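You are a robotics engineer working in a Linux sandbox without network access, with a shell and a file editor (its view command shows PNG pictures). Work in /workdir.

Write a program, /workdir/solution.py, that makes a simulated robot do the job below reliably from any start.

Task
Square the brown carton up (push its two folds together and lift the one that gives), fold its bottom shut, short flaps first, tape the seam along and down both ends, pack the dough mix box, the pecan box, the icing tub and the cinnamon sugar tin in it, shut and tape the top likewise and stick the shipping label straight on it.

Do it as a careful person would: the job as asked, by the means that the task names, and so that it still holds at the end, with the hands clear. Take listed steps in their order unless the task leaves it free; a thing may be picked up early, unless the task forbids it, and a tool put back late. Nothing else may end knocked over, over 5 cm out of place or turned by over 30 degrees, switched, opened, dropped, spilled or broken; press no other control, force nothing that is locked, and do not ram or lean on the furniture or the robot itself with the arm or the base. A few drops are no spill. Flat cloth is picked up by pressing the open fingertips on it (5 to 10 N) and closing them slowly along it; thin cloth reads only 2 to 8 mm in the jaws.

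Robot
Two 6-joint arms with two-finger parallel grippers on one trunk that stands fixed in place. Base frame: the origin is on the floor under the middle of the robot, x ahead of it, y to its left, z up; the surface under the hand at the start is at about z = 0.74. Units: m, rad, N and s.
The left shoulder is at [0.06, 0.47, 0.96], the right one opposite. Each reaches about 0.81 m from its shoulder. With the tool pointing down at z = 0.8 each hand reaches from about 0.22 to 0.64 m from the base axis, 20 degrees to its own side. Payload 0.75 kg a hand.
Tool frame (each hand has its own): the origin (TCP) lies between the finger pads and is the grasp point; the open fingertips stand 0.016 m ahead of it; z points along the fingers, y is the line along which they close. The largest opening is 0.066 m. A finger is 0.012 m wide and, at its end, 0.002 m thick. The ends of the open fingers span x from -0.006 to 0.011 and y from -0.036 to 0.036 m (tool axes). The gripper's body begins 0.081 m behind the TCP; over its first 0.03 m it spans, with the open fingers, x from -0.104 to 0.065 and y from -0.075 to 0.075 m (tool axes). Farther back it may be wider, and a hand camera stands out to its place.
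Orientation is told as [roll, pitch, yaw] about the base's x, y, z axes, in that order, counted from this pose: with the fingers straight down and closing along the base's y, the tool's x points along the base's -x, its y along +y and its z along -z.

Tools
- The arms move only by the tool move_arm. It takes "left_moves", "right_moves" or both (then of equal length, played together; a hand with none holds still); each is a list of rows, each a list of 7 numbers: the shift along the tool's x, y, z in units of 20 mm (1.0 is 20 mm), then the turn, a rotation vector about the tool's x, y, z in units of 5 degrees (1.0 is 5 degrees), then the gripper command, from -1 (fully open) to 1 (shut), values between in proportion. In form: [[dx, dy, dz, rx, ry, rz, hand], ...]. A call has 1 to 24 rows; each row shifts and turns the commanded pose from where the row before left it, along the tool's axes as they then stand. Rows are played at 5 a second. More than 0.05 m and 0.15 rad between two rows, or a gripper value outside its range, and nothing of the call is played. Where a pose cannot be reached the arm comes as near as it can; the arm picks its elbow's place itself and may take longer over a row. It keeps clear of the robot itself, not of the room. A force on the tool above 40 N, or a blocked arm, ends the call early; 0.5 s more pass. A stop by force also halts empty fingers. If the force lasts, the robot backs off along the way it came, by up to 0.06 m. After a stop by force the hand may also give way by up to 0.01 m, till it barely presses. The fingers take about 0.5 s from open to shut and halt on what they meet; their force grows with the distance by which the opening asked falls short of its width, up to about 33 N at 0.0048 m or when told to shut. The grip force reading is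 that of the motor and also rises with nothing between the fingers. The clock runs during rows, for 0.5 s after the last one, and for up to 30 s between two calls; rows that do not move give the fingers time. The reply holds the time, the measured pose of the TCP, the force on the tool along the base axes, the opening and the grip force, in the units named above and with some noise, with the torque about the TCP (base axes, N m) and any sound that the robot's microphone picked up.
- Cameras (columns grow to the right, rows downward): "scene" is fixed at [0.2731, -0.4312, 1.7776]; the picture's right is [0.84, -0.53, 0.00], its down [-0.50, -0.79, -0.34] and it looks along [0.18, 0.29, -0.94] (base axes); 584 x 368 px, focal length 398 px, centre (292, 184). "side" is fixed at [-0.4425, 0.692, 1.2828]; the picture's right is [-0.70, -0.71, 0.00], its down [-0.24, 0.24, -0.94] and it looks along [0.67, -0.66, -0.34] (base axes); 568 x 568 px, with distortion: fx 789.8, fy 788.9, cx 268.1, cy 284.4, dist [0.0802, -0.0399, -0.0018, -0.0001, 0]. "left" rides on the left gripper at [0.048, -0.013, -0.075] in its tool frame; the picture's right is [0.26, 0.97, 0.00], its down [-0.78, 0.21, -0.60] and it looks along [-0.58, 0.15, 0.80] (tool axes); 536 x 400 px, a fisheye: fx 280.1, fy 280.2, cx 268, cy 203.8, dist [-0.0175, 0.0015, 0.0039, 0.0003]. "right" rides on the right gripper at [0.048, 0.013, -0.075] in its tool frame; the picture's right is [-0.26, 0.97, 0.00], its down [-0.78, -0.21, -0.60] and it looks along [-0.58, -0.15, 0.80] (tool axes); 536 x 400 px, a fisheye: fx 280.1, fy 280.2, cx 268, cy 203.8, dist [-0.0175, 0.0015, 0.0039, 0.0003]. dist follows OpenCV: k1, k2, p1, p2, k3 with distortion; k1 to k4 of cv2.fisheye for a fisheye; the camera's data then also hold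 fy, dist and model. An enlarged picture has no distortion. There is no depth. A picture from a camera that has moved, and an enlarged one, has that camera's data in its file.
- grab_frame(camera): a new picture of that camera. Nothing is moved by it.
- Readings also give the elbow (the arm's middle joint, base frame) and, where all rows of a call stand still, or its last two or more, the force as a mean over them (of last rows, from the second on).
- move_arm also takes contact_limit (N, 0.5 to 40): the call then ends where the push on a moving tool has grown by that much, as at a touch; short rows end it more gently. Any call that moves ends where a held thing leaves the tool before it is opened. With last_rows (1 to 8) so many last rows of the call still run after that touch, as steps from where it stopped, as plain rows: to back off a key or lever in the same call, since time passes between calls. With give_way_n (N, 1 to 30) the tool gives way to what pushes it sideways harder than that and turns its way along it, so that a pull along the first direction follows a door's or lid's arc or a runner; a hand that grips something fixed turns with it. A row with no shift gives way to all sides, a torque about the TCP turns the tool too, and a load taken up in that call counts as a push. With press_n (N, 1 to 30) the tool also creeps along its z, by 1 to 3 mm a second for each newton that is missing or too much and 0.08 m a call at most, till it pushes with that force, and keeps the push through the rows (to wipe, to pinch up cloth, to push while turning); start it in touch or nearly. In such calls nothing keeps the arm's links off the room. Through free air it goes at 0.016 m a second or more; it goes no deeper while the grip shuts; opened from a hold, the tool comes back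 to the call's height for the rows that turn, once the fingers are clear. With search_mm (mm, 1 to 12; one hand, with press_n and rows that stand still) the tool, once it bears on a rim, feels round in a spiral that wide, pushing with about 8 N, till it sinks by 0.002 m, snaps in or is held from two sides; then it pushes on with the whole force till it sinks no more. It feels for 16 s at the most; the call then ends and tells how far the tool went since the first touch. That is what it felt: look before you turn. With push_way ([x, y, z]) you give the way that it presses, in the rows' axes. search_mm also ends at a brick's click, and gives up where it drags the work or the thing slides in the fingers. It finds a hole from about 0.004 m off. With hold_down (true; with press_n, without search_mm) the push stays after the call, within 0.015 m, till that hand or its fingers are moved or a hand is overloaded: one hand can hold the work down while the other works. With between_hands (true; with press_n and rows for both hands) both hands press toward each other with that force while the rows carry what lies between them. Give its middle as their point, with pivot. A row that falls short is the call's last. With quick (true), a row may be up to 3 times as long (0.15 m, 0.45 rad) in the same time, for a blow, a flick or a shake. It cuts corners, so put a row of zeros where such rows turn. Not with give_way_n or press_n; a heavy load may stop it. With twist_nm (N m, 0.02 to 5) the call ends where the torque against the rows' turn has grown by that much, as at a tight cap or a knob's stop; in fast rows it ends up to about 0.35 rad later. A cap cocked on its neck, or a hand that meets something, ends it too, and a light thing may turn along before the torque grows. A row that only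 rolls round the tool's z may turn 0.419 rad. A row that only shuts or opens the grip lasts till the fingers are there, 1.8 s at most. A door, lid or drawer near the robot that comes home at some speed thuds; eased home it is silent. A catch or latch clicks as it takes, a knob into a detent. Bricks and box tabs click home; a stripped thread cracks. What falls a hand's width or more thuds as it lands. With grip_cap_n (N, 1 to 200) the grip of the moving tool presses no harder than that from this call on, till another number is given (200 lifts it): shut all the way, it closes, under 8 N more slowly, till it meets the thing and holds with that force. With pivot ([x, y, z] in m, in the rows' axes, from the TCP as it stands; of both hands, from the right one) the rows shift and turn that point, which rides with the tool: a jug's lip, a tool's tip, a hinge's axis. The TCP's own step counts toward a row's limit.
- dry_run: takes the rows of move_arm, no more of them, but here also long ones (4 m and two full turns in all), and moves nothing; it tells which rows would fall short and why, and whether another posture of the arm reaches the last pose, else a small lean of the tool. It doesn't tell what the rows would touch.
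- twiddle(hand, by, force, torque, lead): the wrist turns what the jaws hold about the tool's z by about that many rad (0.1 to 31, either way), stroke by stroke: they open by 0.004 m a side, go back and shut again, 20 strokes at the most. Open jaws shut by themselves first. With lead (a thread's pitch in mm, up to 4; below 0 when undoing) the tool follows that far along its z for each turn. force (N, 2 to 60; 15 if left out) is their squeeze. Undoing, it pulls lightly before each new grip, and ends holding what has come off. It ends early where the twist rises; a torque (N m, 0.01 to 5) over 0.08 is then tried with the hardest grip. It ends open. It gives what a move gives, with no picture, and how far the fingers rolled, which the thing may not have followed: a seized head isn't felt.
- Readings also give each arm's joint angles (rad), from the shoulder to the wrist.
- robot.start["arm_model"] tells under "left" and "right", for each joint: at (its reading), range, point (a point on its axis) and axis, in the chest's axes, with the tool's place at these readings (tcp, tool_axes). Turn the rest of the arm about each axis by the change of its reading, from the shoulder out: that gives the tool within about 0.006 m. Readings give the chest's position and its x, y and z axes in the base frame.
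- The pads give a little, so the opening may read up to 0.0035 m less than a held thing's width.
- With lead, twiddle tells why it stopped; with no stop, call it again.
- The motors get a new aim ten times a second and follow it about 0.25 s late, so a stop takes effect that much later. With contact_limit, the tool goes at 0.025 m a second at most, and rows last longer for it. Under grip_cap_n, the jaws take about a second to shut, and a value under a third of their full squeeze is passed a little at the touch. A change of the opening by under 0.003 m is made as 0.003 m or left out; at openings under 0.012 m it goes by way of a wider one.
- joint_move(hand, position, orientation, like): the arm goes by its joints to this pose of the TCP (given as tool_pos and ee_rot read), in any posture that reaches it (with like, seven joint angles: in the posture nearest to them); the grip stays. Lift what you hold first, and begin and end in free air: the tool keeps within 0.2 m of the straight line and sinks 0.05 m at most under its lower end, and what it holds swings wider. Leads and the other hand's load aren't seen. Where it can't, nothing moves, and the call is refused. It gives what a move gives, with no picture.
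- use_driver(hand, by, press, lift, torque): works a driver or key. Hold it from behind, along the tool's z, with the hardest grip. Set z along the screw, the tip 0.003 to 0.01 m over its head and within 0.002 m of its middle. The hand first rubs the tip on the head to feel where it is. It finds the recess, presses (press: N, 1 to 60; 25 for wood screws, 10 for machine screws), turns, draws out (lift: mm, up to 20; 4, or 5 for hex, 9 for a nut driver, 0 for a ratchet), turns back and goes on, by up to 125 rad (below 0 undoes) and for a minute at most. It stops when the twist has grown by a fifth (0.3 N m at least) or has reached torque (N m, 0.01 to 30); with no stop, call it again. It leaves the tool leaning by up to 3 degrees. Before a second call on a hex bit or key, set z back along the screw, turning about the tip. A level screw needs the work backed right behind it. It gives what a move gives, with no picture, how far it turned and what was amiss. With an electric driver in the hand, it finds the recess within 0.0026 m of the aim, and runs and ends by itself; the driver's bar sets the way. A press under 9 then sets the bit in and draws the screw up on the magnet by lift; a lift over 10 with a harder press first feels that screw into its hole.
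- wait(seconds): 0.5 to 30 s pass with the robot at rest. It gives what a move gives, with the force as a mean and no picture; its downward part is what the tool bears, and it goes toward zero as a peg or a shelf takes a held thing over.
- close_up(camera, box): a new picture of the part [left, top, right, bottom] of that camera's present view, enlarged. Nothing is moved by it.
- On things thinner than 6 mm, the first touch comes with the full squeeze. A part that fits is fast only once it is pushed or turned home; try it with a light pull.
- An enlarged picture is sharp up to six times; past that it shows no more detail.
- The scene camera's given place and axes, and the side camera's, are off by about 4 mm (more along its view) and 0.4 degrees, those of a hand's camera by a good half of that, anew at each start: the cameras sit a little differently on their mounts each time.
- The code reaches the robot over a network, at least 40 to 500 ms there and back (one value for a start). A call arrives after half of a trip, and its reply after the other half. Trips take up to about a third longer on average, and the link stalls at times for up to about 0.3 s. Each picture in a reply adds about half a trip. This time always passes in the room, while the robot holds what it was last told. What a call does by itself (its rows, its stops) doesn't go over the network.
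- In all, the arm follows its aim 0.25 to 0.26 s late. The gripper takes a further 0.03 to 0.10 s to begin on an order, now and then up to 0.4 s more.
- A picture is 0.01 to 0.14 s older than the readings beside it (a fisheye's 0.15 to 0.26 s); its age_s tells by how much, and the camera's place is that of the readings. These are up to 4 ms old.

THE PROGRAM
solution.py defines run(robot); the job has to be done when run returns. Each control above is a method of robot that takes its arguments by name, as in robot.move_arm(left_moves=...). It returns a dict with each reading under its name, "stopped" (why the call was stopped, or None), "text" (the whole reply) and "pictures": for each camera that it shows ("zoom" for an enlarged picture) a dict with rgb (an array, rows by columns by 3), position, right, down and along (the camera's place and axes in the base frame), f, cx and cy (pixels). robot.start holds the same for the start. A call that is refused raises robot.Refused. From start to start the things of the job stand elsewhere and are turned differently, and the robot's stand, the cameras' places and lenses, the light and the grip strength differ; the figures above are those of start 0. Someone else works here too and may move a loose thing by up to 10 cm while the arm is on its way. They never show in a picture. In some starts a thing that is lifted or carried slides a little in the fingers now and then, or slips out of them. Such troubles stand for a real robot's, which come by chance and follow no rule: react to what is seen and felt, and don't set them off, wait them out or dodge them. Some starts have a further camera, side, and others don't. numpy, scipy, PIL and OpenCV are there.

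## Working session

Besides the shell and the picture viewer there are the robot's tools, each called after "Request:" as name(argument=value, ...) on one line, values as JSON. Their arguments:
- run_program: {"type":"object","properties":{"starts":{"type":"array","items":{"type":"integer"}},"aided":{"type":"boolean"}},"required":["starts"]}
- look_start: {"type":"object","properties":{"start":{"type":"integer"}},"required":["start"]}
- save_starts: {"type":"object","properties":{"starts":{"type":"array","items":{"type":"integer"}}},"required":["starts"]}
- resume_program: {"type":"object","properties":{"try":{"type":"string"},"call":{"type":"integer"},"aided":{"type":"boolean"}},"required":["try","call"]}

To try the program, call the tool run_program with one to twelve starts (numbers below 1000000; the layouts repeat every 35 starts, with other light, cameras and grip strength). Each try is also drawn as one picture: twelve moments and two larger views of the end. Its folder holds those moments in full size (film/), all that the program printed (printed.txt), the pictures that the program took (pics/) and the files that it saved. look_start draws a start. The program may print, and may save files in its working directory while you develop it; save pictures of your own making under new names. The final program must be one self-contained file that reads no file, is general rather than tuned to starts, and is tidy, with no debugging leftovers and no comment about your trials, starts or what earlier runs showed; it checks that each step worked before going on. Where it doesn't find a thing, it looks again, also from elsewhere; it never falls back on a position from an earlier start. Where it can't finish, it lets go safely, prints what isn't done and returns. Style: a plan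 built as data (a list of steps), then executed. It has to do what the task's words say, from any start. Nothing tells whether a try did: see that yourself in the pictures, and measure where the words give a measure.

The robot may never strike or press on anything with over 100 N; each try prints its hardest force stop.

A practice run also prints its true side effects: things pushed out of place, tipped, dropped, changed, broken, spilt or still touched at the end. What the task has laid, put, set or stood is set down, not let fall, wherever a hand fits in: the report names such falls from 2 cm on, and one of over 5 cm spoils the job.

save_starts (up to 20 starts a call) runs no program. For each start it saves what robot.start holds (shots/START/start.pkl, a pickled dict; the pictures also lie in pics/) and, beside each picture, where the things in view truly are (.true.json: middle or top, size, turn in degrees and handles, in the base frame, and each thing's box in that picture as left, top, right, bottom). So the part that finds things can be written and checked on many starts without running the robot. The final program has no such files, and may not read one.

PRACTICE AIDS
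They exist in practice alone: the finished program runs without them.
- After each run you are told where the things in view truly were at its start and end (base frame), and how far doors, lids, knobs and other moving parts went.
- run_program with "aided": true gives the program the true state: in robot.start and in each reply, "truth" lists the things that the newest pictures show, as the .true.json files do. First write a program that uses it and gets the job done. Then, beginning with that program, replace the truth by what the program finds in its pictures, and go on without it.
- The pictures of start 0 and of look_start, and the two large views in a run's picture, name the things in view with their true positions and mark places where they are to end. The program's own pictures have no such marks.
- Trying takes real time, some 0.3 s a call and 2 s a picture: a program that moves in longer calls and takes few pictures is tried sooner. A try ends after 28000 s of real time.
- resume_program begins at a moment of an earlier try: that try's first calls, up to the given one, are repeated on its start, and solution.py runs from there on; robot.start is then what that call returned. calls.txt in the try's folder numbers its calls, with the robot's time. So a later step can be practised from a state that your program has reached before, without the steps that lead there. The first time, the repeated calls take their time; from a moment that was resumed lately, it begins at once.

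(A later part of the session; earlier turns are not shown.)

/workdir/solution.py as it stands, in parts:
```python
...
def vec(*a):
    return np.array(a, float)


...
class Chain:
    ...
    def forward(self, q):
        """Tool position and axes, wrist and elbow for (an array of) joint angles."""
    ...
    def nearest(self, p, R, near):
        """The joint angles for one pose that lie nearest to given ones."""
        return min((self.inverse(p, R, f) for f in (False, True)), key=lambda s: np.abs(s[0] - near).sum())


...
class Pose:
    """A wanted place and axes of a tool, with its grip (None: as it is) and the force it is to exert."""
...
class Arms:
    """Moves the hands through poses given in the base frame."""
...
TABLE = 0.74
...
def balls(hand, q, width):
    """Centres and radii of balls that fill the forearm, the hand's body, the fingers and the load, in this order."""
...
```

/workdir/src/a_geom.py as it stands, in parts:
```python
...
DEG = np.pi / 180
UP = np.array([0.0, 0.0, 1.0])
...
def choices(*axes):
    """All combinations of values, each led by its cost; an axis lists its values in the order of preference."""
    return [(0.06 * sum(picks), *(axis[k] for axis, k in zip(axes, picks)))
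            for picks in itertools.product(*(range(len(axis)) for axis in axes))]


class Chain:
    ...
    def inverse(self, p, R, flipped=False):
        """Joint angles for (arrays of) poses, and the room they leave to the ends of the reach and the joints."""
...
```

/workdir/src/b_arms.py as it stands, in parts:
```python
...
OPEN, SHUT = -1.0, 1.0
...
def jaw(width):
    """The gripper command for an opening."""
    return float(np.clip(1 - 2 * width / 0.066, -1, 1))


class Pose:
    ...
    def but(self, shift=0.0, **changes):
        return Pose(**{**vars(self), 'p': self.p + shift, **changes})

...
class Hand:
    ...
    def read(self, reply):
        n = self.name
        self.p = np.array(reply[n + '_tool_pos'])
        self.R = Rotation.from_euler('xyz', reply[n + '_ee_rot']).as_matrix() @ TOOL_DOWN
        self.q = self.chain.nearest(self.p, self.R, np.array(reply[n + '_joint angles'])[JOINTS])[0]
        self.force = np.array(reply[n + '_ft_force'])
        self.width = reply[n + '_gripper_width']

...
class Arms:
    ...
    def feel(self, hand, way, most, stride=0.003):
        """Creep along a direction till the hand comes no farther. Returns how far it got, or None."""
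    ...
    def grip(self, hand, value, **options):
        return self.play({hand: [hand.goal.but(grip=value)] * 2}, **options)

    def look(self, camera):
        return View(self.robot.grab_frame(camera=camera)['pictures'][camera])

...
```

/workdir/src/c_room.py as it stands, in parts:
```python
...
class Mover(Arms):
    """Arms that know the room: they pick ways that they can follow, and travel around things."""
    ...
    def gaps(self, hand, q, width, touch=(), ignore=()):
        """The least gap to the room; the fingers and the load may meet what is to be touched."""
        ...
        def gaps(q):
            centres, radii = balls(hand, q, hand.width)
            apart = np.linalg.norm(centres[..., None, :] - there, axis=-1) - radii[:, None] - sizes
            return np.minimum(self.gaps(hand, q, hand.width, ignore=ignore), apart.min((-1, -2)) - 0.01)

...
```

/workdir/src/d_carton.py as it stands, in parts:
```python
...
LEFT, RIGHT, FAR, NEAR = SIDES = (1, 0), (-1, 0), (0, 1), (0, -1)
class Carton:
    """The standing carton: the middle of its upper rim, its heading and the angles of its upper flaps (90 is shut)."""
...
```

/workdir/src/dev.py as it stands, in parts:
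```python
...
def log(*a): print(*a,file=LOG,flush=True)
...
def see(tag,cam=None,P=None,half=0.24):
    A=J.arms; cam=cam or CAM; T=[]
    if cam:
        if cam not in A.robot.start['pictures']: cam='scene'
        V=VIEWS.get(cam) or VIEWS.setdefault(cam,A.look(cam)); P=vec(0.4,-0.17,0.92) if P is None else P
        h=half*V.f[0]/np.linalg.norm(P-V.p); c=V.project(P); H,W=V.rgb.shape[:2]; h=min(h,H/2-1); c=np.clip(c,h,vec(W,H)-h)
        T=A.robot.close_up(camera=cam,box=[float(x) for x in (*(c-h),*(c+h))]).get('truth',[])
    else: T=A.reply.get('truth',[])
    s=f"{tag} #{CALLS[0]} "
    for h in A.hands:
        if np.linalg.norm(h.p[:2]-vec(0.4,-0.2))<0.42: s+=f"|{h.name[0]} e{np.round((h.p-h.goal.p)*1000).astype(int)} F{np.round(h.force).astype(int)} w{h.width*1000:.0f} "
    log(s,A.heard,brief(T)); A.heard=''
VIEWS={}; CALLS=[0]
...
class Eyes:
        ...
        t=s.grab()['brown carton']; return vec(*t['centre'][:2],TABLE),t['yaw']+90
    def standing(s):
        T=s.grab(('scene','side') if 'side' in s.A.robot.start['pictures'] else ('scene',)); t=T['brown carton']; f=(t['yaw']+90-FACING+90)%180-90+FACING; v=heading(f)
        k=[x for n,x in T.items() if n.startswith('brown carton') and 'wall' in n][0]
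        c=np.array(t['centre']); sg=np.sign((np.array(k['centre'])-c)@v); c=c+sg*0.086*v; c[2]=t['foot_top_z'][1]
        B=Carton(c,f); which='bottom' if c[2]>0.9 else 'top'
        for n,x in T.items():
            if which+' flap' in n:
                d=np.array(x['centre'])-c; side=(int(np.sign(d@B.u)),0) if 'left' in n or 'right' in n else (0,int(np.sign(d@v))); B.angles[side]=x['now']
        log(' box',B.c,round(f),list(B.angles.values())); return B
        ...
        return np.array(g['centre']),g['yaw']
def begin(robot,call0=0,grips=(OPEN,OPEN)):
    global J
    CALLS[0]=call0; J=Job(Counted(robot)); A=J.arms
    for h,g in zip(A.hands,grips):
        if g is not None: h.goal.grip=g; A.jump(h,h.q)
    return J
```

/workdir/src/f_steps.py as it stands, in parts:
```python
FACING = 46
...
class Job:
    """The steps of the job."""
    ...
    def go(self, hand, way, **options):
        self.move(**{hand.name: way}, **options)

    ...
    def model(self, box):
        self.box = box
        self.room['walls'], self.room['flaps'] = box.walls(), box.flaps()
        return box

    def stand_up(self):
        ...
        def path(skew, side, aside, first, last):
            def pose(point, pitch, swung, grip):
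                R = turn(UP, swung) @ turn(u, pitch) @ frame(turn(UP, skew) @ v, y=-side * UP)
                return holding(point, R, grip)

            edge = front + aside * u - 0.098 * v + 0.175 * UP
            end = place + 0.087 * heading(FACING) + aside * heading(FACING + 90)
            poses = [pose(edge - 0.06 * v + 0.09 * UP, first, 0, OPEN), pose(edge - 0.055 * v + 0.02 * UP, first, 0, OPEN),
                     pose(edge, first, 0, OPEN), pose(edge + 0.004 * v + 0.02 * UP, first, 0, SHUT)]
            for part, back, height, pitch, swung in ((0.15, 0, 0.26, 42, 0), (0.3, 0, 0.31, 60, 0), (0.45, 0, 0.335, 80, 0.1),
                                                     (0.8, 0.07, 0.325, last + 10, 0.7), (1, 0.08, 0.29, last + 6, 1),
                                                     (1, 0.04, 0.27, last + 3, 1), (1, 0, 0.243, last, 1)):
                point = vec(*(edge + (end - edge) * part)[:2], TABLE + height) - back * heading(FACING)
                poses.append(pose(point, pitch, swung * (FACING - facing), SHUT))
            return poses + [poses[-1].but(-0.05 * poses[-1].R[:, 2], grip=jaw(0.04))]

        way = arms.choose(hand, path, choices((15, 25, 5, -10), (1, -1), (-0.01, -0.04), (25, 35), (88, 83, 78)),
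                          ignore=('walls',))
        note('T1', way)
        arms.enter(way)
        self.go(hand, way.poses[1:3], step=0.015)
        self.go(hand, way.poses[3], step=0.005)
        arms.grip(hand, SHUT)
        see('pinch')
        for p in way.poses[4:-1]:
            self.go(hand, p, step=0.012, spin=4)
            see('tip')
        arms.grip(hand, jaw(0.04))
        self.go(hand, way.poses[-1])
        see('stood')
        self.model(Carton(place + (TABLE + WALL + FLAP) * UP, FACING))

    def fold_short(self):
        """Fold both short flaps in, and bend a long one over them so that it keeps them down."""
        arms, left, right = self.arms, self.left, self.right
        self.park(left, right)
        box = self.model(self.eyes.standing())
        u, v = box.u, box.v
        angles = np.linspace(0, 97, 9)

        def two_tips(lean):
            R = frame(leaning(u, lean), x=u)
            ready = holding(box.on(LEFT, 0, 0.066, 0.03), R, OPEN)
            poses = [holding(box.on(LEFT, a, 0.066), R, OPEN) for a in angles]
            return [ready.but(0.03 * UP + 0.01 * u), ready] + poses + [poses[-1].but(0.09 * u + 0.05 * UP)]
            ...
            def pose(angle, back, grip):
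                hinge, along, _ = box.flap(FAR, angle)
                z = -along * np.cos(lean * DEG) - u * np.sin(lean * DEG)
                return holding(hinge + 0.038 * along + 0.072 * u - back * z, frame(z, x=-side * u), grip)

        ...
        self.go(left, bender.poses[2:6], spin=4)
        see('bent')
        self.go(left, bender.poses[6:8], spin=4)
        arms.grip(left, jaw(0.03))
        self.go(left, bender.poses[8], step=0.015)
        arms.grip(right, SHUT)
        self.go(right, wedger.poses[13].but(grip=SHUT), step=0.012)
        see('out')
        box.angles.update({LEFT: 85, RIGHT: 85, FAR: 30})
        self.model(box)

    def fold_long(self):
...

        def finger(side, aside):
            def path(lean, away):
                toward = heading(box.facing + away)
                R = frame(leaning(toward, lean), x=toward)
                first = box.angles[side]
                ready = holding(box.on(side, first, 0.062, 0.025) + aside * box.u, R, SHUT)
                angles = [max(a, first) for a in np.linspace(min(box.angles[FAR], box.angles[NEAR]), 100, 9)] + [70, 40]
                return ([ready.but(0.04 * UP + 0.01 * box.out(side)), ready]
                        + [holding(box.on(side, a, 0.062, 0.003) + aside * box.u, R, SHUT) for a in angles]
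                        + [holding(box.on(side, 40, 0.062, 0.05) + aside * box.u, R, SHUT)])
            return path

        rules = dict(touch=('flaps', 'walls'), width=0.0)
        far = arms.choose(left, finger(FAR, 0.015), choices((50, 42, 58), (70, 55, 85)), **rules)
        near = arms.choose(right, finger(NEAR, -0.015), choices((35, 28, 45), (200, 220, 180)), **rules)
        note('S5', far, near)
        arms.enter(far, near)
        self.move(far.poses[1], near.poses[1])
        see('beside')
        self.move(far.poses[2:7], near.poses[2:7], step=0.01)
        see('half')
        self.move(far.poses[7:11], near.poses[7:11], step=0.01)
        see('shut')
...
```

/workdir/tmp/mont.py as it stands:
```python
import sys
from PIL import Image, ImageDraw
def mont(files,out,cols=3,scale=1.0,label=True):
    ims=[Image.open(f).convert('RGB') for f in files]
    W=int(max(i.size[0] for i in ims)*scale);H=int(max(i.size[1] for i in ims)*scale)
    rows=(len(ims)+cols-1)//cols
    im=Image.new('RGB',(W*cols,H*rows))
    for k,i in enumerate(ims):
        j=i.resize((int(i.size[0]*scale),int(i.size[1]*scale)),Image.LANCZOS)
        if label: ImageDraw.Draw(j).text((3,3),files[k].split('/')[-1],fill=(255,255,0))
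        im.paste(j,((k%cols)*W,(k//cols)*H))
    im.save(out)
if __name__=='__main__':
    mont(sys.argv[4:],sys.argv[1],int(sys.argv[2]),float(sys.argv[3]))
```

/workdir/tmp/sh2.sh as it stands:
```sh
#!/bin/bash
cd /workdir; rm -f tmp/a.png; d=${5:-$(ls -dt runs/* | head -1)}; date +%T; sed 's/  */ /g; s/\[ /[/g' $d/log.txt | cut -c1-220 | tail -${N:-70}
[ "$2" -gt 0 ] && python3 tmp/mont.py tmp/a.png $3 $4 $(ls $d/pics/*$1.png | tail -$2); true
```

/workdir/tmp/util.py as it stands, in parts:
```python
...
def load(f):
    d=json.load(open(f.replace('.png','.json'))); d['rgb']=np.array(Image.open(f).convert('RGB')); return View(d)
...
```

```bash
cd /workdir && cat > tmp/b.sh <<'X'
#!/bin/bash
# b.sh call grips 'statements'   builds solution.py for development
cd /workdir
cat > src/z_try.py <<E
def run(robot):
    J=begin(robot,$1,($2))
    try:
        $3
    except Unfinished as e: log('UNF',e)
E
cat src/[a-c]_*.py src/d_carton.py src/f_*.py src/dev.py src/z_try.py > solution.py; python3 -m py_compile solution.py
X
tmp/b.sh 52 SHUT,OPEN 'J.stand_up(); J.fold_short(); J.fold_long(); J.fetch_gun()'
```

```text
(no output)
```

Request:
resume_program(try="026_start24", call=52, aided=true)

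```text
start 24: the program ran to its end; ended at 157 s after 73 calls; force stops 0; side effects: none; picture: runs/049_start24/film.png
truly, at the start (base frame, m): brown carton middle [0.382, -0.01, 0.742], turned -92.0 degrees; dough mix box middle [0.395, 0.377, 0.779], turned -72.0 degrees; brown carton inside top [0.332, -0.008, 0.828], turned -92.0 degrees; pecan box middle [0.33, 0.262, 0.771], turned -72.0 degrees; icing tub middle [0.302, 0.378, 0.774], turned -75.0 degrees; cinnamon sugar tin middle [0.424, 0.265, 0.78], turned -75.0 degrees; shipping label middle [0.524, 0.175, 0.815], turned -99.0 degrees; brown carton left wall middle [0.383, 0.026, 0.749], turned to 2.0 degrees (shut 90.0, open 0.0); brown carton left bottom flap middle [0.288, 0.029, 0.749], turned to 0.0 degrees (shut 90.0, open 0.0); brown carton front bottom flap middle [0.283, -0.006, 0.742], turned to 0.0 degrees (shut 90.0, open 0.0); packing board middle [0.361, 0.323, 0.742], turned -75.0 degrees; brown carton back wall middle [0.375, -0.179, 0.752], turned to 178.0 degrees (shut 90.0, open 0.0); brown carton back bottom flap middle [0.277, -0.176, 0.752], turned to 0.0 degrees (shut 90.0, open 0.0); brown carton left top flap middle [0.478, 0.022, 0.749], turned to 0.0 degrees (shut 90.0, open 0.0); brown carton front top flap middle [0.481, -0.013, 0.742], turned to 0.0 degrees (shut 90.0, open 0.0); brown carton back top flap middle [0.474, -0.183, 0.752], turned to 0.0 degrees (shut 90.0, open 0.0)
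truly, at the end (base frame, m): brown carton middle [0.352, -0.274, 0.881], turned -37.0 degrees; dough mix box middle [0.395, 0.377, 0.779], turned -72.0 degrees; brown carton inside top [0.405, -0.206, 0.931], turned -37.0 degrees; pecan box middle [0.33, 0.262, 0.771], turned -72.0 degrees; icing tub middle [0.302, 0.378, 0.774], turned -75.0 degrees; cinnamon sugar tin middle [0.424, 0.265, 0.78], turned -75.0 degrees; shipping label middle [0.524, 0.175, 0.815], turned -99.0 degrees; brown carton front bottom flap middle [0.351, -0.275, 0.98], turned to -1.3 degrees (shut 90.0, open 0.0); packing board middle [0.361, 0.323, 0.742], turned -75.0 degrees; red tape gun middle [0.468, -0.492, 0.769], turned -6.0 degrees; brown carton right bottom flap middle [0.464, -0.253, 0.941], turned to 79.7 degrees (shut 90.0, open 0.0); brown carton front top flap middle [0.352, -0.275, 0.783], turned to -0.0 degrees (shut 90.0, open 0.0); brown carton right wall middle [0.499, -0.278, 0.881], turned to 92.0 degrees (shut 90.0, open 0.0); brown carton left bottom flap middle [0.341, -0.155, 0.935], turned to 88.3 degrees (shut 90.0, open 0.0)
truly, parts that move: brown carton left wall turns from 90 (shut) to 0 (open) degrees: 2 at the start, 2 to 92.1 on the way, 92 at the end; brown carton left bottom flap turns from 90 (shut) to 0 (open) degrees: 0 at the start, 0 to 105.4 on the way, 88.3 at the end; brown carton front bottom flap turns from 90 (shut) to 0 (open) degrees: 0 at the start, -1.4 to 0.2 on the way, -1.3 at the end; brown carton back wall turns from 90 (shut) to 0 (open) degrees: 178 at the start, 87.9 to 178 on the way, 88 at the end; brown carton back bottom flap turns from 90 (shut) to 0 (open) degrees: 0 at the start, -15.4 to 56.9 on the way, 24.9 at the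 end; brown carton left top flap turns from 90 (shut) to 0 (open) degrees: 0 at the start, 0 to 1.4 on the way, 1.3 at the end; brown carton front top flap turns from 90 (shut) to 0 (open) degrees: 0 at the start, -0.4 to 0.3 on the way, -0 at the end; brown carton back top flap turns from 90 (shut) to 0 (open) degrees: 0 at the start, 0 to 12.6 on the way, 1.7 at the end
```

```bash
cd /workdir && tmp/sh2.sh zoom 24 6 0.45
```

```text
15:26:55
T1 r (15, 1, -0.01, 25, 83) m1.90 q[97 -11 136 -73 71 38]
pinch #67 |r e[1 0 1] F[0 -1 -5] w4 BOX[380 -179 744] y-93 t2 Kbf=-15 lw=85
tip #69 |r e[0 -1 0] F[0 1 -5] w3 BOX[337 -173 792] y-93 t22 Kbf=-12 lw=85
tip #71 |r e[-2 0 0] F[-5 -7 -6] w2 BOX[271 -169 852] y-92 t49 Kbf=-6 lw=84
tip #73 |r e[-2 1 -2] F[-8 -6 -8] w2 BOX[230 -173 908] y-87 t71 Kbf=-5 lw=84
tip #75 |r e[0 0 -2] F[-11 -8 -9] w2 BOX[244 -284 930] y-57 t85 Kbf=-5 lw=84
tip #77 |r e[1 -1 -2] F[-11 -6 -4] w2 BOX[304 -304 894] y-43 t84 Kbf=-3 lw=84
tip #79 |r e[-2 0 -1] F[-11 -8 -3] w2 BOX[326 -280 894] y-42 t91 Kbf=5 lw=84
tip #81 |r e[8 -7 14] F[-6 -9 9] w3 BOX[355 -252 907] y-42 t99 Kbf=16 Ktf=13 lw=84
stood #84 |r e[1 -2 -2] F[-17 -10 -8] w40 BOX[349 -268 881] y-38 t90 lw=84
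 box [0.4019 -0.2002 0.937 ] 52 [0.0, -0.0, 0, 0.1]
S1 l (58,) m1.97 q[81 23 80 -57 44 74] | r (8, 12) m1.98 q[20 19 63 13 92 -31]
beside #98 |l e[0 1 -1] F[0 -2 4] w66 |r e[0 1 2] F[13 5 4] w66 BOX[349 -268 881] y-38 t90 lw=84
shorts #100 |l e[1 0 3] F[1 -4 7] w66 |r e[5 -4 3] F[4 -2 8] w66 BOX[354 -282 881] y-33 t90 Ktf=4 lbf=99 lw=88 rbf=94
wedged #103 |l e[0 0 -3] F[4 -15 -2] w66 |r e[-1 2 1] F[3 3 6] w66 BOX[352 -279 881] y-33 t90 Ktf=3 lbf=104 lw=88 rbf=96
S3 l (58, 1) m1.87 q[71 15 95 -61 32 -104]
pinch #109 |l e[-7 -4 -1] F[-4 6 2] w2 |r e[-2 3 1] F[1 1 5] w66 BOX[354 -273 881] y-37 t90 lbf=105 lw=91 rbf=96
bent #111 |l e[-4 -3 10] F[-2 10 8] w3 |r e[-2 3 0] F[-1 0 3] w65 BOX[354 -272 881] y-38 t90 Kbf=57 lbf=105 lw=91 rbf=96
out #117 |l e[0 0 -2] F[3 -14 -2] w30 |r e[-1 0 -1] F[0 0 -7] w0 BOX[352 -274 881] y-37 t90 Kbf=25 lbf=88 lw=92 rbf=80
 box [0.4038 -0.2053 0.937 ] 53 [88.3, 79.7, 0, -1.3]
UNF the left hand has no free way within its reach
```

```bash
cd /workdir && cat >> src/dev.py <<'E'
def why(A,hand,make,options,touch=(),ignore=(),width=0.066,gap=0.02):
    out=[]
    for o in options:
        P=make(*o[1:])
        for fl in (0,1):
            q,room=hand.chain.inverse(np.array([p.p for p in P]),np.array([p.R for p in P]),fl)
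            g=A.gaps(hand,q,width,touch,ignore); j=np.abs(np.diff(q,axis=0)).max(initial=0)
            names=[n for n in A.room if n not in ignore and A.gaps(hand,q,width,touch,[m for m in A.room if m!=n]).min()<0.003]
            sc=min((room.min()-0.07)/0.2,(np.abs(q[:,4]).min()-0.2)/0.2,g.min()/gap,(1-j)*3)
            out.append((sc,'%s fl%d room %.2f@%d q5 %.0f@%d jump %.2f gap %.0f@%d %s q%s'%(o[1:],fl,room.min(),room.argmin(),np.abs(q[:,4]).min()/DEG,np.abs(q[:,4]).argmin(),j,g.min()*1000,g.argmin(),names,np.round(q[room.argmin()]/DEG).astype(int))))
    for s in sorted(out,reverse=True)[:4]: log('   ',s[1])
_choose=Mover.choose
def choose(A,hand,make,options,**k):
    try: return _choose(A,hand,make,options,**k)
    except Unfinished: why(A,hand,make,options,**k); raise
Mover.choose=choose
E
python3 - <<'E'
s=open('/workdir/src/f_steps.py').read()
s=s.replace('''(0.8, 0.07, 0.325, last + 10, 0.7), (1, 0.08, 0.29, last + 6, 1),
                                                     (1, 0.04, 0.27, last + 3, 1), (1, 0, 0.243, last, 1)):''','''(0.8, 0.05, 0.32, last + 6, 0.7), (1, 0.03, 0.295, last + 3, 1),
                                                     (1, 0.005, 0.275, last, 1)):''')
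s=s.replace("""        arms.grip(hand, jaw(0.04))
        self.go(hand, way.poses[-1])""","""        log(arms.feel(hand, -UP, 0.04, 0.004))
        see('down')
        arms.grip(hand, jaw(0.04))
        self.go(hand, way.poses[-1])""")
s=s.replace("return poses + [poses[-1].but(-0.05 * poses[-1].R[:, 2], grip=jaw(0.04))]","return poses + [poses[-1].but(-0.02 * poses[-1].R[:, 2], grip=jaw(0.04))]")
s=s.replace("(88, 83, 78))","(91, 87, 83, 79))")
open('/workdir/src/f_steps.py','w').write(s)
E
tmp/b.sh 52 SHUT,OPEN 'J.stand_up(); J.fold_short(); J.fold_long(); J.fetch_gun()'
```

```text
(no output)
```

Request:
resume_program(try="026_start24", call=52, aided=true)

```text
start 24: the program ran to its end; ended at 158 s after 76 calls; force stops 0; side effects: none; picture: runs/050_start24/film.png
truly, at the start (base frame, m): brown carton middle [0.382, -0.01, 0.742], turned -92.0 degrees; dough mix box middle [0.395, 0.377, 0.779], turned -72.0 degrees; brown carton inside top [0.332, -0.008, 0.828], turned -92.0 degrees; pecan box middle [0.33, 0.262, 0.771], turned -72.0 degrees; icing tub middle [0.302, 0.378, 0.774], turned -75.0 degrees; cinnamon sugar tin middle [0.424, 0.265, 0.78], turned -75.0 degrees; shipping label middle [0.524, 0.175, 0.815], turned -99.0 degrees; brown carton left wall middle [0.383, 0.026, 0.749], turned to 2.0 degrees (shut 90.0, open 0.0); brown carton left bottom flap middle [0.288, 0.029, 0.749], turned to 0.0 degrees (shut 90.0, open 0.0); brown carton front bottom flap middle [0.283, -0.006, 0.742], turned to 0.0 degrees (shut 90.0, open 0.0); packing board middle [0.361, 0.323, 0.742], turned -75.0 degrees; brown carton back wall middle [0.375, -0.179, 0.752], turned to 178.0 degrees (shut 90.0, open 0.0); brown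 carton back bottom flap middle [0.277, -0.176, 0.752], turned to 0.0 degrees (shut 90.0, open 0.0); brown carton left top flap middle [0.478, 0.022, 0.749], turned to 0.0 degrees (shut 90.0, open 0.0); brown carton front top flap middle [0.481, -0.013, 0.742], turned to 0.0 degrees (shut 90.0, open 0.0); brown carton back top flap middle [0.474, -0.183, 0.752], turned to 0.0 degrees (shut 90.0, open 0.0)
truly, at the end (base frame, m): brown carton middle [0.358, -0.266, 0.881], turned -39.0 degrees; dough mix box middle [0.395, 0.377, 0.779], turned -72.0 degrees; brown carton inside top [0.413, -0.199, 0.931], turned -39.0 degrees; pecan box middle [0.33, 0.262, 0.771], turned -72.0 degrees; icing tub middle [0.302, 0.378, 0.774], turned -75.0 degrees; cinnamon sugar tin middle [0.424, 0.265, 0.78], turned -75.0 degrees; shipping label middle [0.524, 0.175, 0.815], turned -99.0 degrees; brown carton front bottom flap middle [0.358, -0.267, 0.98], turned to -1.3 degrees (shut 90.0, open 0.0); packing board middle [0.361, 0.323, 0.742], turned -75.0 degrees; red tape gun middle [0.468, -0.492, 0.769], turned -6.0 degrees; brown carton right bottom flap middle [0.471, -0.248, 0.941], turned to 79.3 degrees (shut 90.0, open 0.0); brown carton front top flap middle [0.358, -0.266, 0.783], turned to -0.1 degrees (shut 90.0, open 0.0); brown carton right wall middle [0.505, -0.274, 0.881], turned to 92.0 degrees (shut 90.0, open 0.0); brown carton left bottom flap middle [0.351, -0.146, 0.935], turned to 88.2 degrees (shut 90.0, open 0.0)
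truly, parts that move: brown carton left wall turns from 90 (shut) to 0 (open) degrees: 2 at the start, 2 to 92 on the way, 92 at the end; brown carton left bottom flap turns from 90 (shut) to 0 (open) degrees: 0 at the start, 0 to 105.4 on the way, 88.2 at the end; brown carton front bottom flap turns from 90 (shut) to 0 (open) degrees: 0 at the start, -1.4 to 0.1 on the way, -1.3 at the end; brown carton back wall turns from 90 (shut) to 0 (open) degrees: 178 at the start, 88 to 178 on the way, 88 at the end; brown carton back bottom flap turns from 90 (shut) to 0 (open) degrees: 0 at the start, -15.2 to 57.6 on the way, 23.9 at the end; brown carton left top flap turns from 90 (shut) to 0 (open) degrees: 0 at the start, 0 to 0 on the way, -0 at the end; brown carton front top flap turns from 90 (shut) to 0 (open) degrees: 0 at the start, -1.2 to 1.4 on the way, -0.1 at the end; brown carton back top flap turns from 90 (shut) to 0 (open) degrees: 0 at the start, 0 to 3.8 on the way, 1 at the end
```

```bash
cd /workdir && tmp/sh2.sh zoom 24 6 0.45
```

```text
15:30:49
T1 r (15, 1, -0.01, 25, 83) m1.84 q[97 -11 136 -73 71 38]
pinch #67 |r e[1 1 1] F[0 0 -5] w4 BOX[380 -179 744] y-93 t2 Kbf=-15 lw=86
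tip #69 |r e[0 -1 1] F[-1 1 -6] w3 BOX[337 -174 792] y-93 t22 Kbf=-12 lw=85
tip #71 |r e[-1 -1 0] F[-4 -8 -6] w2 BOX[271 -167 852] y-92 t49 Kbf=-6 lw=84
tip #73 |r e[-2 1 -1] F[-8 -6 -8] w2 BOX[231 -172 909] y-87 t71 Kbf=-5 lw=84
tip #75 |r e[-1 0 -2] F[-12 -8 -8] w2 BOX[264 -263 915] y-57 t81 Kbf=-5 lw=84
tip #77 |r e[0 0 -1] F[-16 -10 -8] w2 BOX[335 -255 893] y-43 t82 lw=80
tip #79 |r e[-1 2 1] F[0 0 3] w2 BOX[349 -240 894] y-42 t89 Kbf=6 lw=82
0.011000000000000107
down #85 |r e[-2 0 4] F[-14 -9 -6] w2 BOX[350 -246 891] y-43 t90 Kbf=8 lw=85
stood #88 |r e[-1 1 -2] F[-16 -11 -10] w39 BOX[350 -253 881] y-41 t90 lw=85
 box [0.4064 -0.1881 0.937 ] 49 [0, -0.0, 0, 0.1]
S1 l (58,) m1.97 q[79 19 87 -57 38 73] | r (8, 12) m1.98 q[21 20 63 13 91 -27]
beside #102 |l e[-1 1 0] F[0 0 4] w66 |r e[-1 0 0] F[17 5 4] w66 BOX[350 -253 881] y-41 t90 lw=85
shorts #104 |l e[1 -1 4] F[0 -3 6] w66 |r e[6 -5 4] F[3 -1 9] w66 BOX[355 -265 881] y-37 t90 Ktf=4 lbf=98 lw=88 rbf=93
wedged #107 |l e[1 1 -2] F[4 -14 -2] w66 |r e[-1 3 2] F[1 1 7] w65 BOX[353 -263 881] y-37 t90 Ktf=3 lbf=104 lw=88 rbf=92
S3 l (52, 1) m1.88 q[67 14 91 -40 32 -128]
pinch #113 |l e[-6 -3 -2] F[-5 9 2] w3 |r e[-2 4 1] F[0 1 5] w65 BOX[355 -258 881] y-40 t90 lbf=105 lw=90 rbf=92
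bent #115 |l e[-3 -3 10] F[-3 13 7] w3 |r e[-2 4 1] F[0 1 3] w65 BOX[356 -257 881] y-40 t90 Kbf=58 Ktf=3 lbf=105 lw=90 rbf=92
out #121 |l e[-1 1 -1] F[2 -15 -1] w29 |r e[-1 0 -2] F[0 0 -6] w0 BOX[358 -266 881] y-39 t90 Kbf=24 lbf=88 lw=92 rbf=79
 box [0.4121 -0.1992 0.937 ] 51 [88.2, 79.3, 0, -1.3]
 (50, 85) fl1 room 0.13@0 q5 42@1 jump 0.13 gap -12@2 ['walls', 'flaps'] q[56 42 41 167 -49 -163]
 (50, 85) fl0 room 0.17@7 q5 42@1 jump 0.13 gap -12@2 ['walls', 'flaps'] q[65 53 34 -22 47 29]
 (58, 85) fl0 room 0.35@10 q5 27@1 jump 0.13 gap -14@10 ['walls', 'flaps'] q[66 50 52 -42 29 50]
 (58, 85) fl1 room 0.27@0 q5 27@1 jump 0.13 gap -14@10 ['walls', 'flaps'] q[57 36 56 159 -32 -155]
UNF the left hand has no free way within its reach
```

```bash
cd /workdir && python3 - <<'E'
s=open('/workdir/src/f_steps.py').read()
s=s.replace("self.eyes.standing()","self.eyes.standing(self.box)")
s=s.replace("def finger(side, aside):\n            def path(lean, away):","def finger(side):\n            def path(lean, away, aside):")
s=s.replace("finger(FAR, 0.015), choices((50, 42, 58), (70, 55, 85))","finger(FAR), choices((50, 42, 58), (70, 55, 85), (0.045, 0.06))")
s=s.replace("finger(NEAR, -0.015), choices((35, 28, 45), (200, 220, 180))","finger(NEAR), choices((35, 28, 45), (210, 230, 190), (far.option[2] - 0.01,))")
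s=s.replace("FAR: 30})","FAR: 25})")
s=s.replace("""        log(arms.feel(hand, -UP, 0.04, 0.004))
        see('down')
""","""        arms.feel(hand, -UP, 0.04, 0.004)
""").replace("""        for p in way.poses[4:-1]:
            self.go(hand, p, step=0.012, spin=4)
            see('tip')
""","""        self.go(hand, way.poses[4:-1], step=0.012, spin=4)
""")
open('/workdir/src/f_steps.py','w').write(s)
s=open('/workdir/src/dev.py').read()
s=s.replace("def standing(s):","def standing(s,prior):").replace("B=Carton(c,f); which","B=Carton(c,f,list(prior.angles.values())); which")
s=s.replace("def begin(robot,call0=0,grips=(OPEN,OPEN)):","def begin(robot,call0=0,grips=(OPEN,OPEN),angles=(0,0,0,0)):").replace("    return J\n","    J.box=Carton((0.4,-0.18,0.937),FACING,angles)\n    return J\n")
open('/workdir/src/dev.py','w').write(s)
E
sed -i 's/begin(robot,$1,($2))/begin(robot,$1,($2),(${A:-0,0,0,0}))/' tmp/b.sh
A=88,80,25,0 tmp/b.sh 121 'jaw(0.03),SHUT' 'J.model(J.eyes.standing(J.box)); J.fold_long(); J.fetch_gun()'; tail -5 runs/050_start24/calls.txt | cut -c1-150
```

```text
124 154.9 s joint_move
125 155.9 s joint_move
126 157.1 s joint_move
127 158.3 s joint_move
128 158.4 s grab_frame
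```

```bash
cd /workdir && sed -n '1,2p;52,56p;116,130p' runs/050_start24/calls.txt | cut -c1-100
```

```text
1 0.8 s joint_move
2 1.6 s joint_move
52 72.0 s wait
53 72.7 s joint_move
54 73.5 s joint_move
55 74.8 s joint_move
56 76.1 s joint_move
116 143.6 s move_arm
117 144.7 s move_arm
118 146.7 s move_arm
119 148.1 s move_arm
120 150.8 s move_arm
121 150.9 s close_up
122 152.3 s joint_move
123 153.6 s joint_move
124 154.9 s joint_move
125 155.9 s joint_move
126 157.1 s joint_move
127 158.3 s joint_move
128 158.4 s grab_frame
```

```bash
cd /workdir && python3 - <<'E'
s=open('/workdir/src/dev.py').read()
s=s.replace("        if cam not in A.robot.start['pictures']: cam='scene'\n","        if cam=='side' and not has_side(): cam='scene'\n")
s=s.replace("if 'side' in s.A.robot.start['pictures'] else","if has_side() else")
s+='''def has_side():
    if 'side' not in VIEWS:
        try: VIEWS['side']=J.arms.look('side')
        except J.arms.robot.Refused: VIEWS['side']=None
    return VIEWS['side'] is not None
'''
open('/workdir/src/dev.py','w').write(s)
E
A=88,80,25,0 tmp/b.sh 121 'jaw(0.03),SHUT' 'J.model(J.eyes.standing(J.box)); J.fold_long(); J.fetch_gun()'
```

```text
(no output)
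```

Request:
resume_program(try="050_start24", call=121, aided=true)

```text
start 24: the program ran to its end; ended at 160 s after 13 calls; force stops 0; side effects: none; picture: runs/051_start24/film.png
truly, at the start (base frame, m): brown carton middle [0.382, -0.01, 0.742], turned -92.0 degrees; dough mix box middle [0.395, 0.377, 0.779], turned -72.0 degrees; brown carton inside top [0.332, -0.008, 0.828], turned -92.0 degrees; pecan box middle [0.33, 0.262, 0.771], turned -72.0 degrees; icing tub middle [0.302, 0.378, 0.774], turned -75.0 degrees; cinnamon sugar tin middle [0.424, 0.265, 0.78], turned -75.0 degrees; shipping label middle [0.524, 0.175, 0.815], turned -99.0 degrees; brown carton left wall middle [0.383, 0.026, 0.749], turned to 2.0 degrees (shut 90.0, open 0.0); brown carton left bottom flap middle [0.288, 0.029, 0.749], turned to 0.0 degrees (shut 90.0, open 0.0); brown carton front bottom flap middle [0.283, -0.006, 0.742], turned to 0.0 degrees (shut 90.0, open 0.0); packing board middle [0.361, 0.323, 0.742], turned -75.0 degrees; brown carton back wall middle [0.375, -0.179, 0.752], turned to 178.0 degrees (shut 90.0, open 0.0); brown carton back bottom flap middle [0.277, -0.176, 0.752], turned to 0.0 degrees (shut 90.0, open 0.0); brown carton left top flap middle [0.478, 0.022, 0.749], turned to 0.0 degrees (shut 90.0, open 0.0); brown carton front top flap middle [0.481, -0.013, 0.742], turned to 0.0 degrees (shut 90.0, open 0.0); brown carton back top flap middle [0.474, -0.183, 0.752], turned to 0.0 degrees (shut 90.0, open 0.0)
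truly, at the end (base frame, m): brown carton middle [0.358, -0.266, 0.881], turned -39.0 degrees; dough mix box middle [0.395, 0.377, 0.779], turned -72.0 degrees; brown carton inside top [0.413, -0.199, 0.931], turned -39.0 degrees; pecan box middle [0.33, 0.262, 0.771], turned -72.0 degrees; icing tub middle [0.302, 0.378, 0.774], turned -75.0 degrees; cinnamon sugar tin middle [0.424, 0.265, 0.78], turned -75.0 degrees; shipping label middle [0.524, 0.175, 0.815], turned -99.0 degrees; brown carton front bottom flap middle [0.358, -0.267, 0.98], turned to -1.3 degrees (shut 90.0, open 0.0); packing board middle [0.361, 0.323, 0.742], turned -75.0 degrees; red tape gun middle [0.468, -0.492, 0.769], turned -6.0 degrees; brown carton right bottom flap middle [0.471, -0.248, 0.941], turned to 79.3 degrees (shut 90.0, open 0.0); brown carton front top flap middle [0.358, -0.266, 0.783], turned to -0.1 degrees (shut 90.0, open 0.0); brown carton right wall middle [0.505, -0.274, 0.881], turned to 92.0 degrees (shut 90.0, open 0.0); brown carton left bottom flap middle [0.351, -0.146, 0.935], turned to 88.2 degrees (shut 90.0, open 0.0)
truly, parts that move: brown carton left wall turns from 90 (shut) to 0 (open) degrees: 2 at the start, 2 to 92 on the way, 92 at the end; brown carton left bottom flap turns from 90 (shut) to 0 (open) degrees: 0 at the start, 0 to 105.4 on the way, 88.2 at the end; brown carton front bottom flap turns from 90 (shut) to 0 (open) degrees: 0 at the start, -1.4 to 0.1 on the way, -1.3 at the end; brown carton back wall turns from 90 (shut) to 0 (open) degrees: 178 at the start, 88 to 178 on the way, 88 at the end; brown carton back bottom flap turns from 90 (shut) to 0 (open) degrees: 0 at the start, -15.2 to 57.6 on the way, 23.9 at the end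; brown carton left top flap turns from 90 (shut) to 0 (open) degrees: 0 at the start, 0 to 0 on the way, -0 at the end; brown carton front top flap turns from 90 (shut) to 0 (open) degrees: 0 at the start, -1.2 to 1.4 on the way, -0.1 at the end; brown carton back top flap turns from 90 (shut) to 0 (open) degrees: 0 at the start, 0 to 3.8 on the way, 1 at the end
```

```bash
cd /workdir && tmp/sh2.sh zoom 8 4 0.6
```

```text
15:33:38
 box [0.4121 -0.1992 0.937 ] 51 [88.2, 79.3, 23.9, -1.3]
 box [0.4121 -0.1992 0.937 ] 51 [88.2, 79.3, 23.9, -1.3]
 (35, 230, 0.049999999999999996) fl1 room 0.47@0 q5 58@10 jump 0.13 gap -8@10 ['flaps'] q[19 -16 115 -144 -78 91]
 (35, 230, 0.049999999999999996) fl0 room 0.84@0 q5 58@10 jump 0.13 gap -8@10 ['flaps'] q[19 -16 115 36 78 -89]
 (28, 210, 0.049999999999999996) fl0 room 0.98@1 q5 47@10 jump 0.14 gap -12@10 ['flaps'] q[27 -18 122 26 61 -63]
 (28, 210, 0.049999999999999996) fl1 room 0.34@0 q5 47@10 jump 0.14 gap -12@10 ['flaps'] q[27 -21 117 -156 -69 120]
UNF the right hand has no free way within its reach
```

```bash
cd /workdir && python3 - <<'E'
s=open('/workdir/src/f_steps.py').read()
s=s.replace("rules = dict(touch=('flaps', 'walls'), width=0.0)","rules = dict(ignore=('flaps',), touch=('walls',), width=0.0)")
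open('/workdir/src/f_steps.py','w').write(s)
E
cat > tmp/off.py <<'E'
# offline kinematic run:  python3 tmp/off.py 'statements' [angles] [z]
import sys,pickle,os,time
os.chdir('/workdir/tmp'); open('log.txt','w').close()
src=open('../solution.py').read(); exec(src)
VERB=int(os.environ.get('V',0)); OUT=[]
def log(*a):
    if VERB: print(*a)
    elif a and str(a[0]).startswith('   '): OUT.append('\n'+' '.join(map(str,a)))
def see(*a,**k): pass
def note(tag,*ways): OUT.append(tag+' '+','.join('%s%.1f'%(str(tuple(round(x,3) if isinstance(x,float) else x for x in w.option)).replace(' ',''),w.merit) for w in ways))
APART=[9,'']
def put(h,pose,q):
    h.goal,h.goal_q,h.p,h.R,h.q=pose,q,pose.p,pose.R,q; h.width=max(0,(1-pose.grip)*0.033)
def play(A,paths,**o):
    for k in range(len(next(iter(paths.values())))):
        for h,P in paths.items():
            q,room=h.chain.nearest(P[k].p,P[k].R,h.q)
            if room<0.02 or abs(q[4])<0.12 or np.abs(q-h.q).max()>0.7: OUT.append('!%s room%.2f q%s'%(h.name[0],room,np.round(q/DEG).astype(int)))
            put(h,P[k],q)
        (a,ra),(b,rb)=(balls(h,h.q,h.width) for h in A.hands)
        d=(np.linalg.norm(a[:,None]-b,axis=-1)-ra[:,None]-rb).min()
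        if d<APART[0]: APART[:]=d,OUT[-1].split()[0] if OUT else ''
def jump(A,h,q):
    p,R,_,_=h.chain.forward(q); put(h,Pose(p,R,h.goal.grip),q)
Arms.play=play; Arms.jump=jump; Arms.take=lambda A,r:None; Arms.feel=lambda A,h,w,m,*a,**k:m/2
class Rb:
    start=pickle.load(open('../shots/24/start.pkl','rb'))
    def wait(**k): pass
class Eyes:
    def __init__(s,A): pass
    def standing(s,prior): return Carton(BOX[:3],BOX[3],list(prior.angles.values()))
    def lying(s): return vec(*BOX[:2],TABLE),BOX[3]
    def gun(s): return vec(0.47,-0.55,0.769),5
ang=eval(sys.argv[2]) if len(sys.argv)>2 else (0,0,0,0)
ZS=eval(sys.argv[3]) if len(sys.argv)>3 else (0.937,0.851)
CASES=eval(os.environ.get('C','[(0.40,-0.18,46),(0.37,-0.15,38),(0.37,-0.21,54),(0.46,-0.15,54),(0.46,-0.21,38),(0.45,-0.20,52)]'))
for z in ZS:
  for x,y,f in CASES:
    BOX=(x,y,z,f); OUT.clear(); APART[:]=9,''; t=time.time()
    J=Job(Rb); J.model(Carton((x,y,z),f,ang))
    try: exec(sys.argv[1])
    except Unfinished as e: OUT.append('UNF '+str(e))
    print(BOX,' '.join(OUT)[:int(os.environ.get('W',700))],'| apart %.0f %s %.1fs'%(APART[0]*1000,APART[1],time.time()-t))
E
A=88,80,25,0 tmp/b.sh 121 'jaw(0.03),SHUT' 'J.model(J.eyes.standing(J.box)); J.fold_long(); J.fetch_gun()'; python3 tmp/off.py 'J.fold_short(); J.fold_long(); J.fetch_gun()'
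```

```text
(0.4, -0.18, 0.937, 46) S1 (58,)2.0,(8,12)2.0 S3 (52,1)1.9 S5 (42,70,0.045)1.9,(35,210,0.035)2.0 gun (8,38)1.8 | apart 8 S5 0.3s
(0.37, -0.15, 0.937, 38) S1 (72,)1.8,(8,12)2.0 S3 (52,1)1.3 S5 (42,70,0.045)1.9,(35,210,0.035)2.0 gun (8,38)1.8 | apart 8 S5 0.3s
(0.37, -0.21, 0.937, 54) S1 (58,)2.0,(8,12)2.0 S3 (64,1)1.8 S5 (50,70,0.06)1.9,(35,210,0.05)2.0 gun (8,38)1.8 | apart 22 S1 0.3s
(0.46, -0.15, 0.937, 54) S1 (58,)2.0,(8,18)1.6 S3 (52,1)1.9 S5 (42,70,0.045)1.9,(35,210,0.035)2.0 gun (8,38)1.8 | apart 8 S5 0.2s
(0.46, -0.21, 0.937, 38) S1 (52,)1.9,(8,12)2.0 S3 (58,-1)1.4 S5 (58,70,0.06)1.6,(35,210,0.05)2.0 gun (8,38)1.8 | apart 22 S1 0.3s
(0.45, -0.2, 0.937, 52) S1 (58,)2.0,(8,12)2.0 S3 (64,-1)1.7 S5 (50,70,0.06)1.9,(35,210,0.05)2.0 gun (8,38)1.8 | apart 22 S1 0.3s
(0.4, -0.18, 0.851, 46) S1 (58,)1.9,(8,12)2.0 S3 (70,1)1.7 S5 (42,70,0.045)1.9,(35,210,0.035)2.0 gun (8,38)1.8 | apart 8 S5 0.2s
(0.37, -0.15, 0.851, 38) S1 (65,)1.8,(8,12)2.0 S3 (70,-1)1.6 S5 (50,55,0.06)1.9,(35,230,0.05)1.9 gun (8,38)1.8 | apart 22 S1 0.3s
(0.37, -0.21, 0.851, 54) S1 (58,)1.9,(8,12)2.0 S3 (70,1)1.4 S5 (42,70,0.045)1.9,(35,210,0.035)2.0 gun (8,38)1.8 | apart 8 S5 0.2s
(0.46, -0.15, 0.851, 54) S1 (58,)2.0,(8,12)2.0 S3 (64,1)1.8 S5 (42,70,0.045)1.9,(35,210,0.035)2.0 gun (8,38)1.8 | apart 8 S5 0.2s
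(0.46, -0.21, 0.851, 38) S1 (72,)1.3,(8,12)2.0 S3 (70,-1)0.7 S5 (50,70,0.06)1.7,(35,210,0.05)2.0 gun (8,38)1.8 | apart 22 S1 0.2s
(0.45, -0.2, 0.851, 52) S1 (58,)1.7,(8,12)2.0 S3 (70,1)1.3 S5 (50,55,0.06)1.9,(35,210,0.05)2.0 gun (8,38)1.8 | apart 22 S1 0.2s
```

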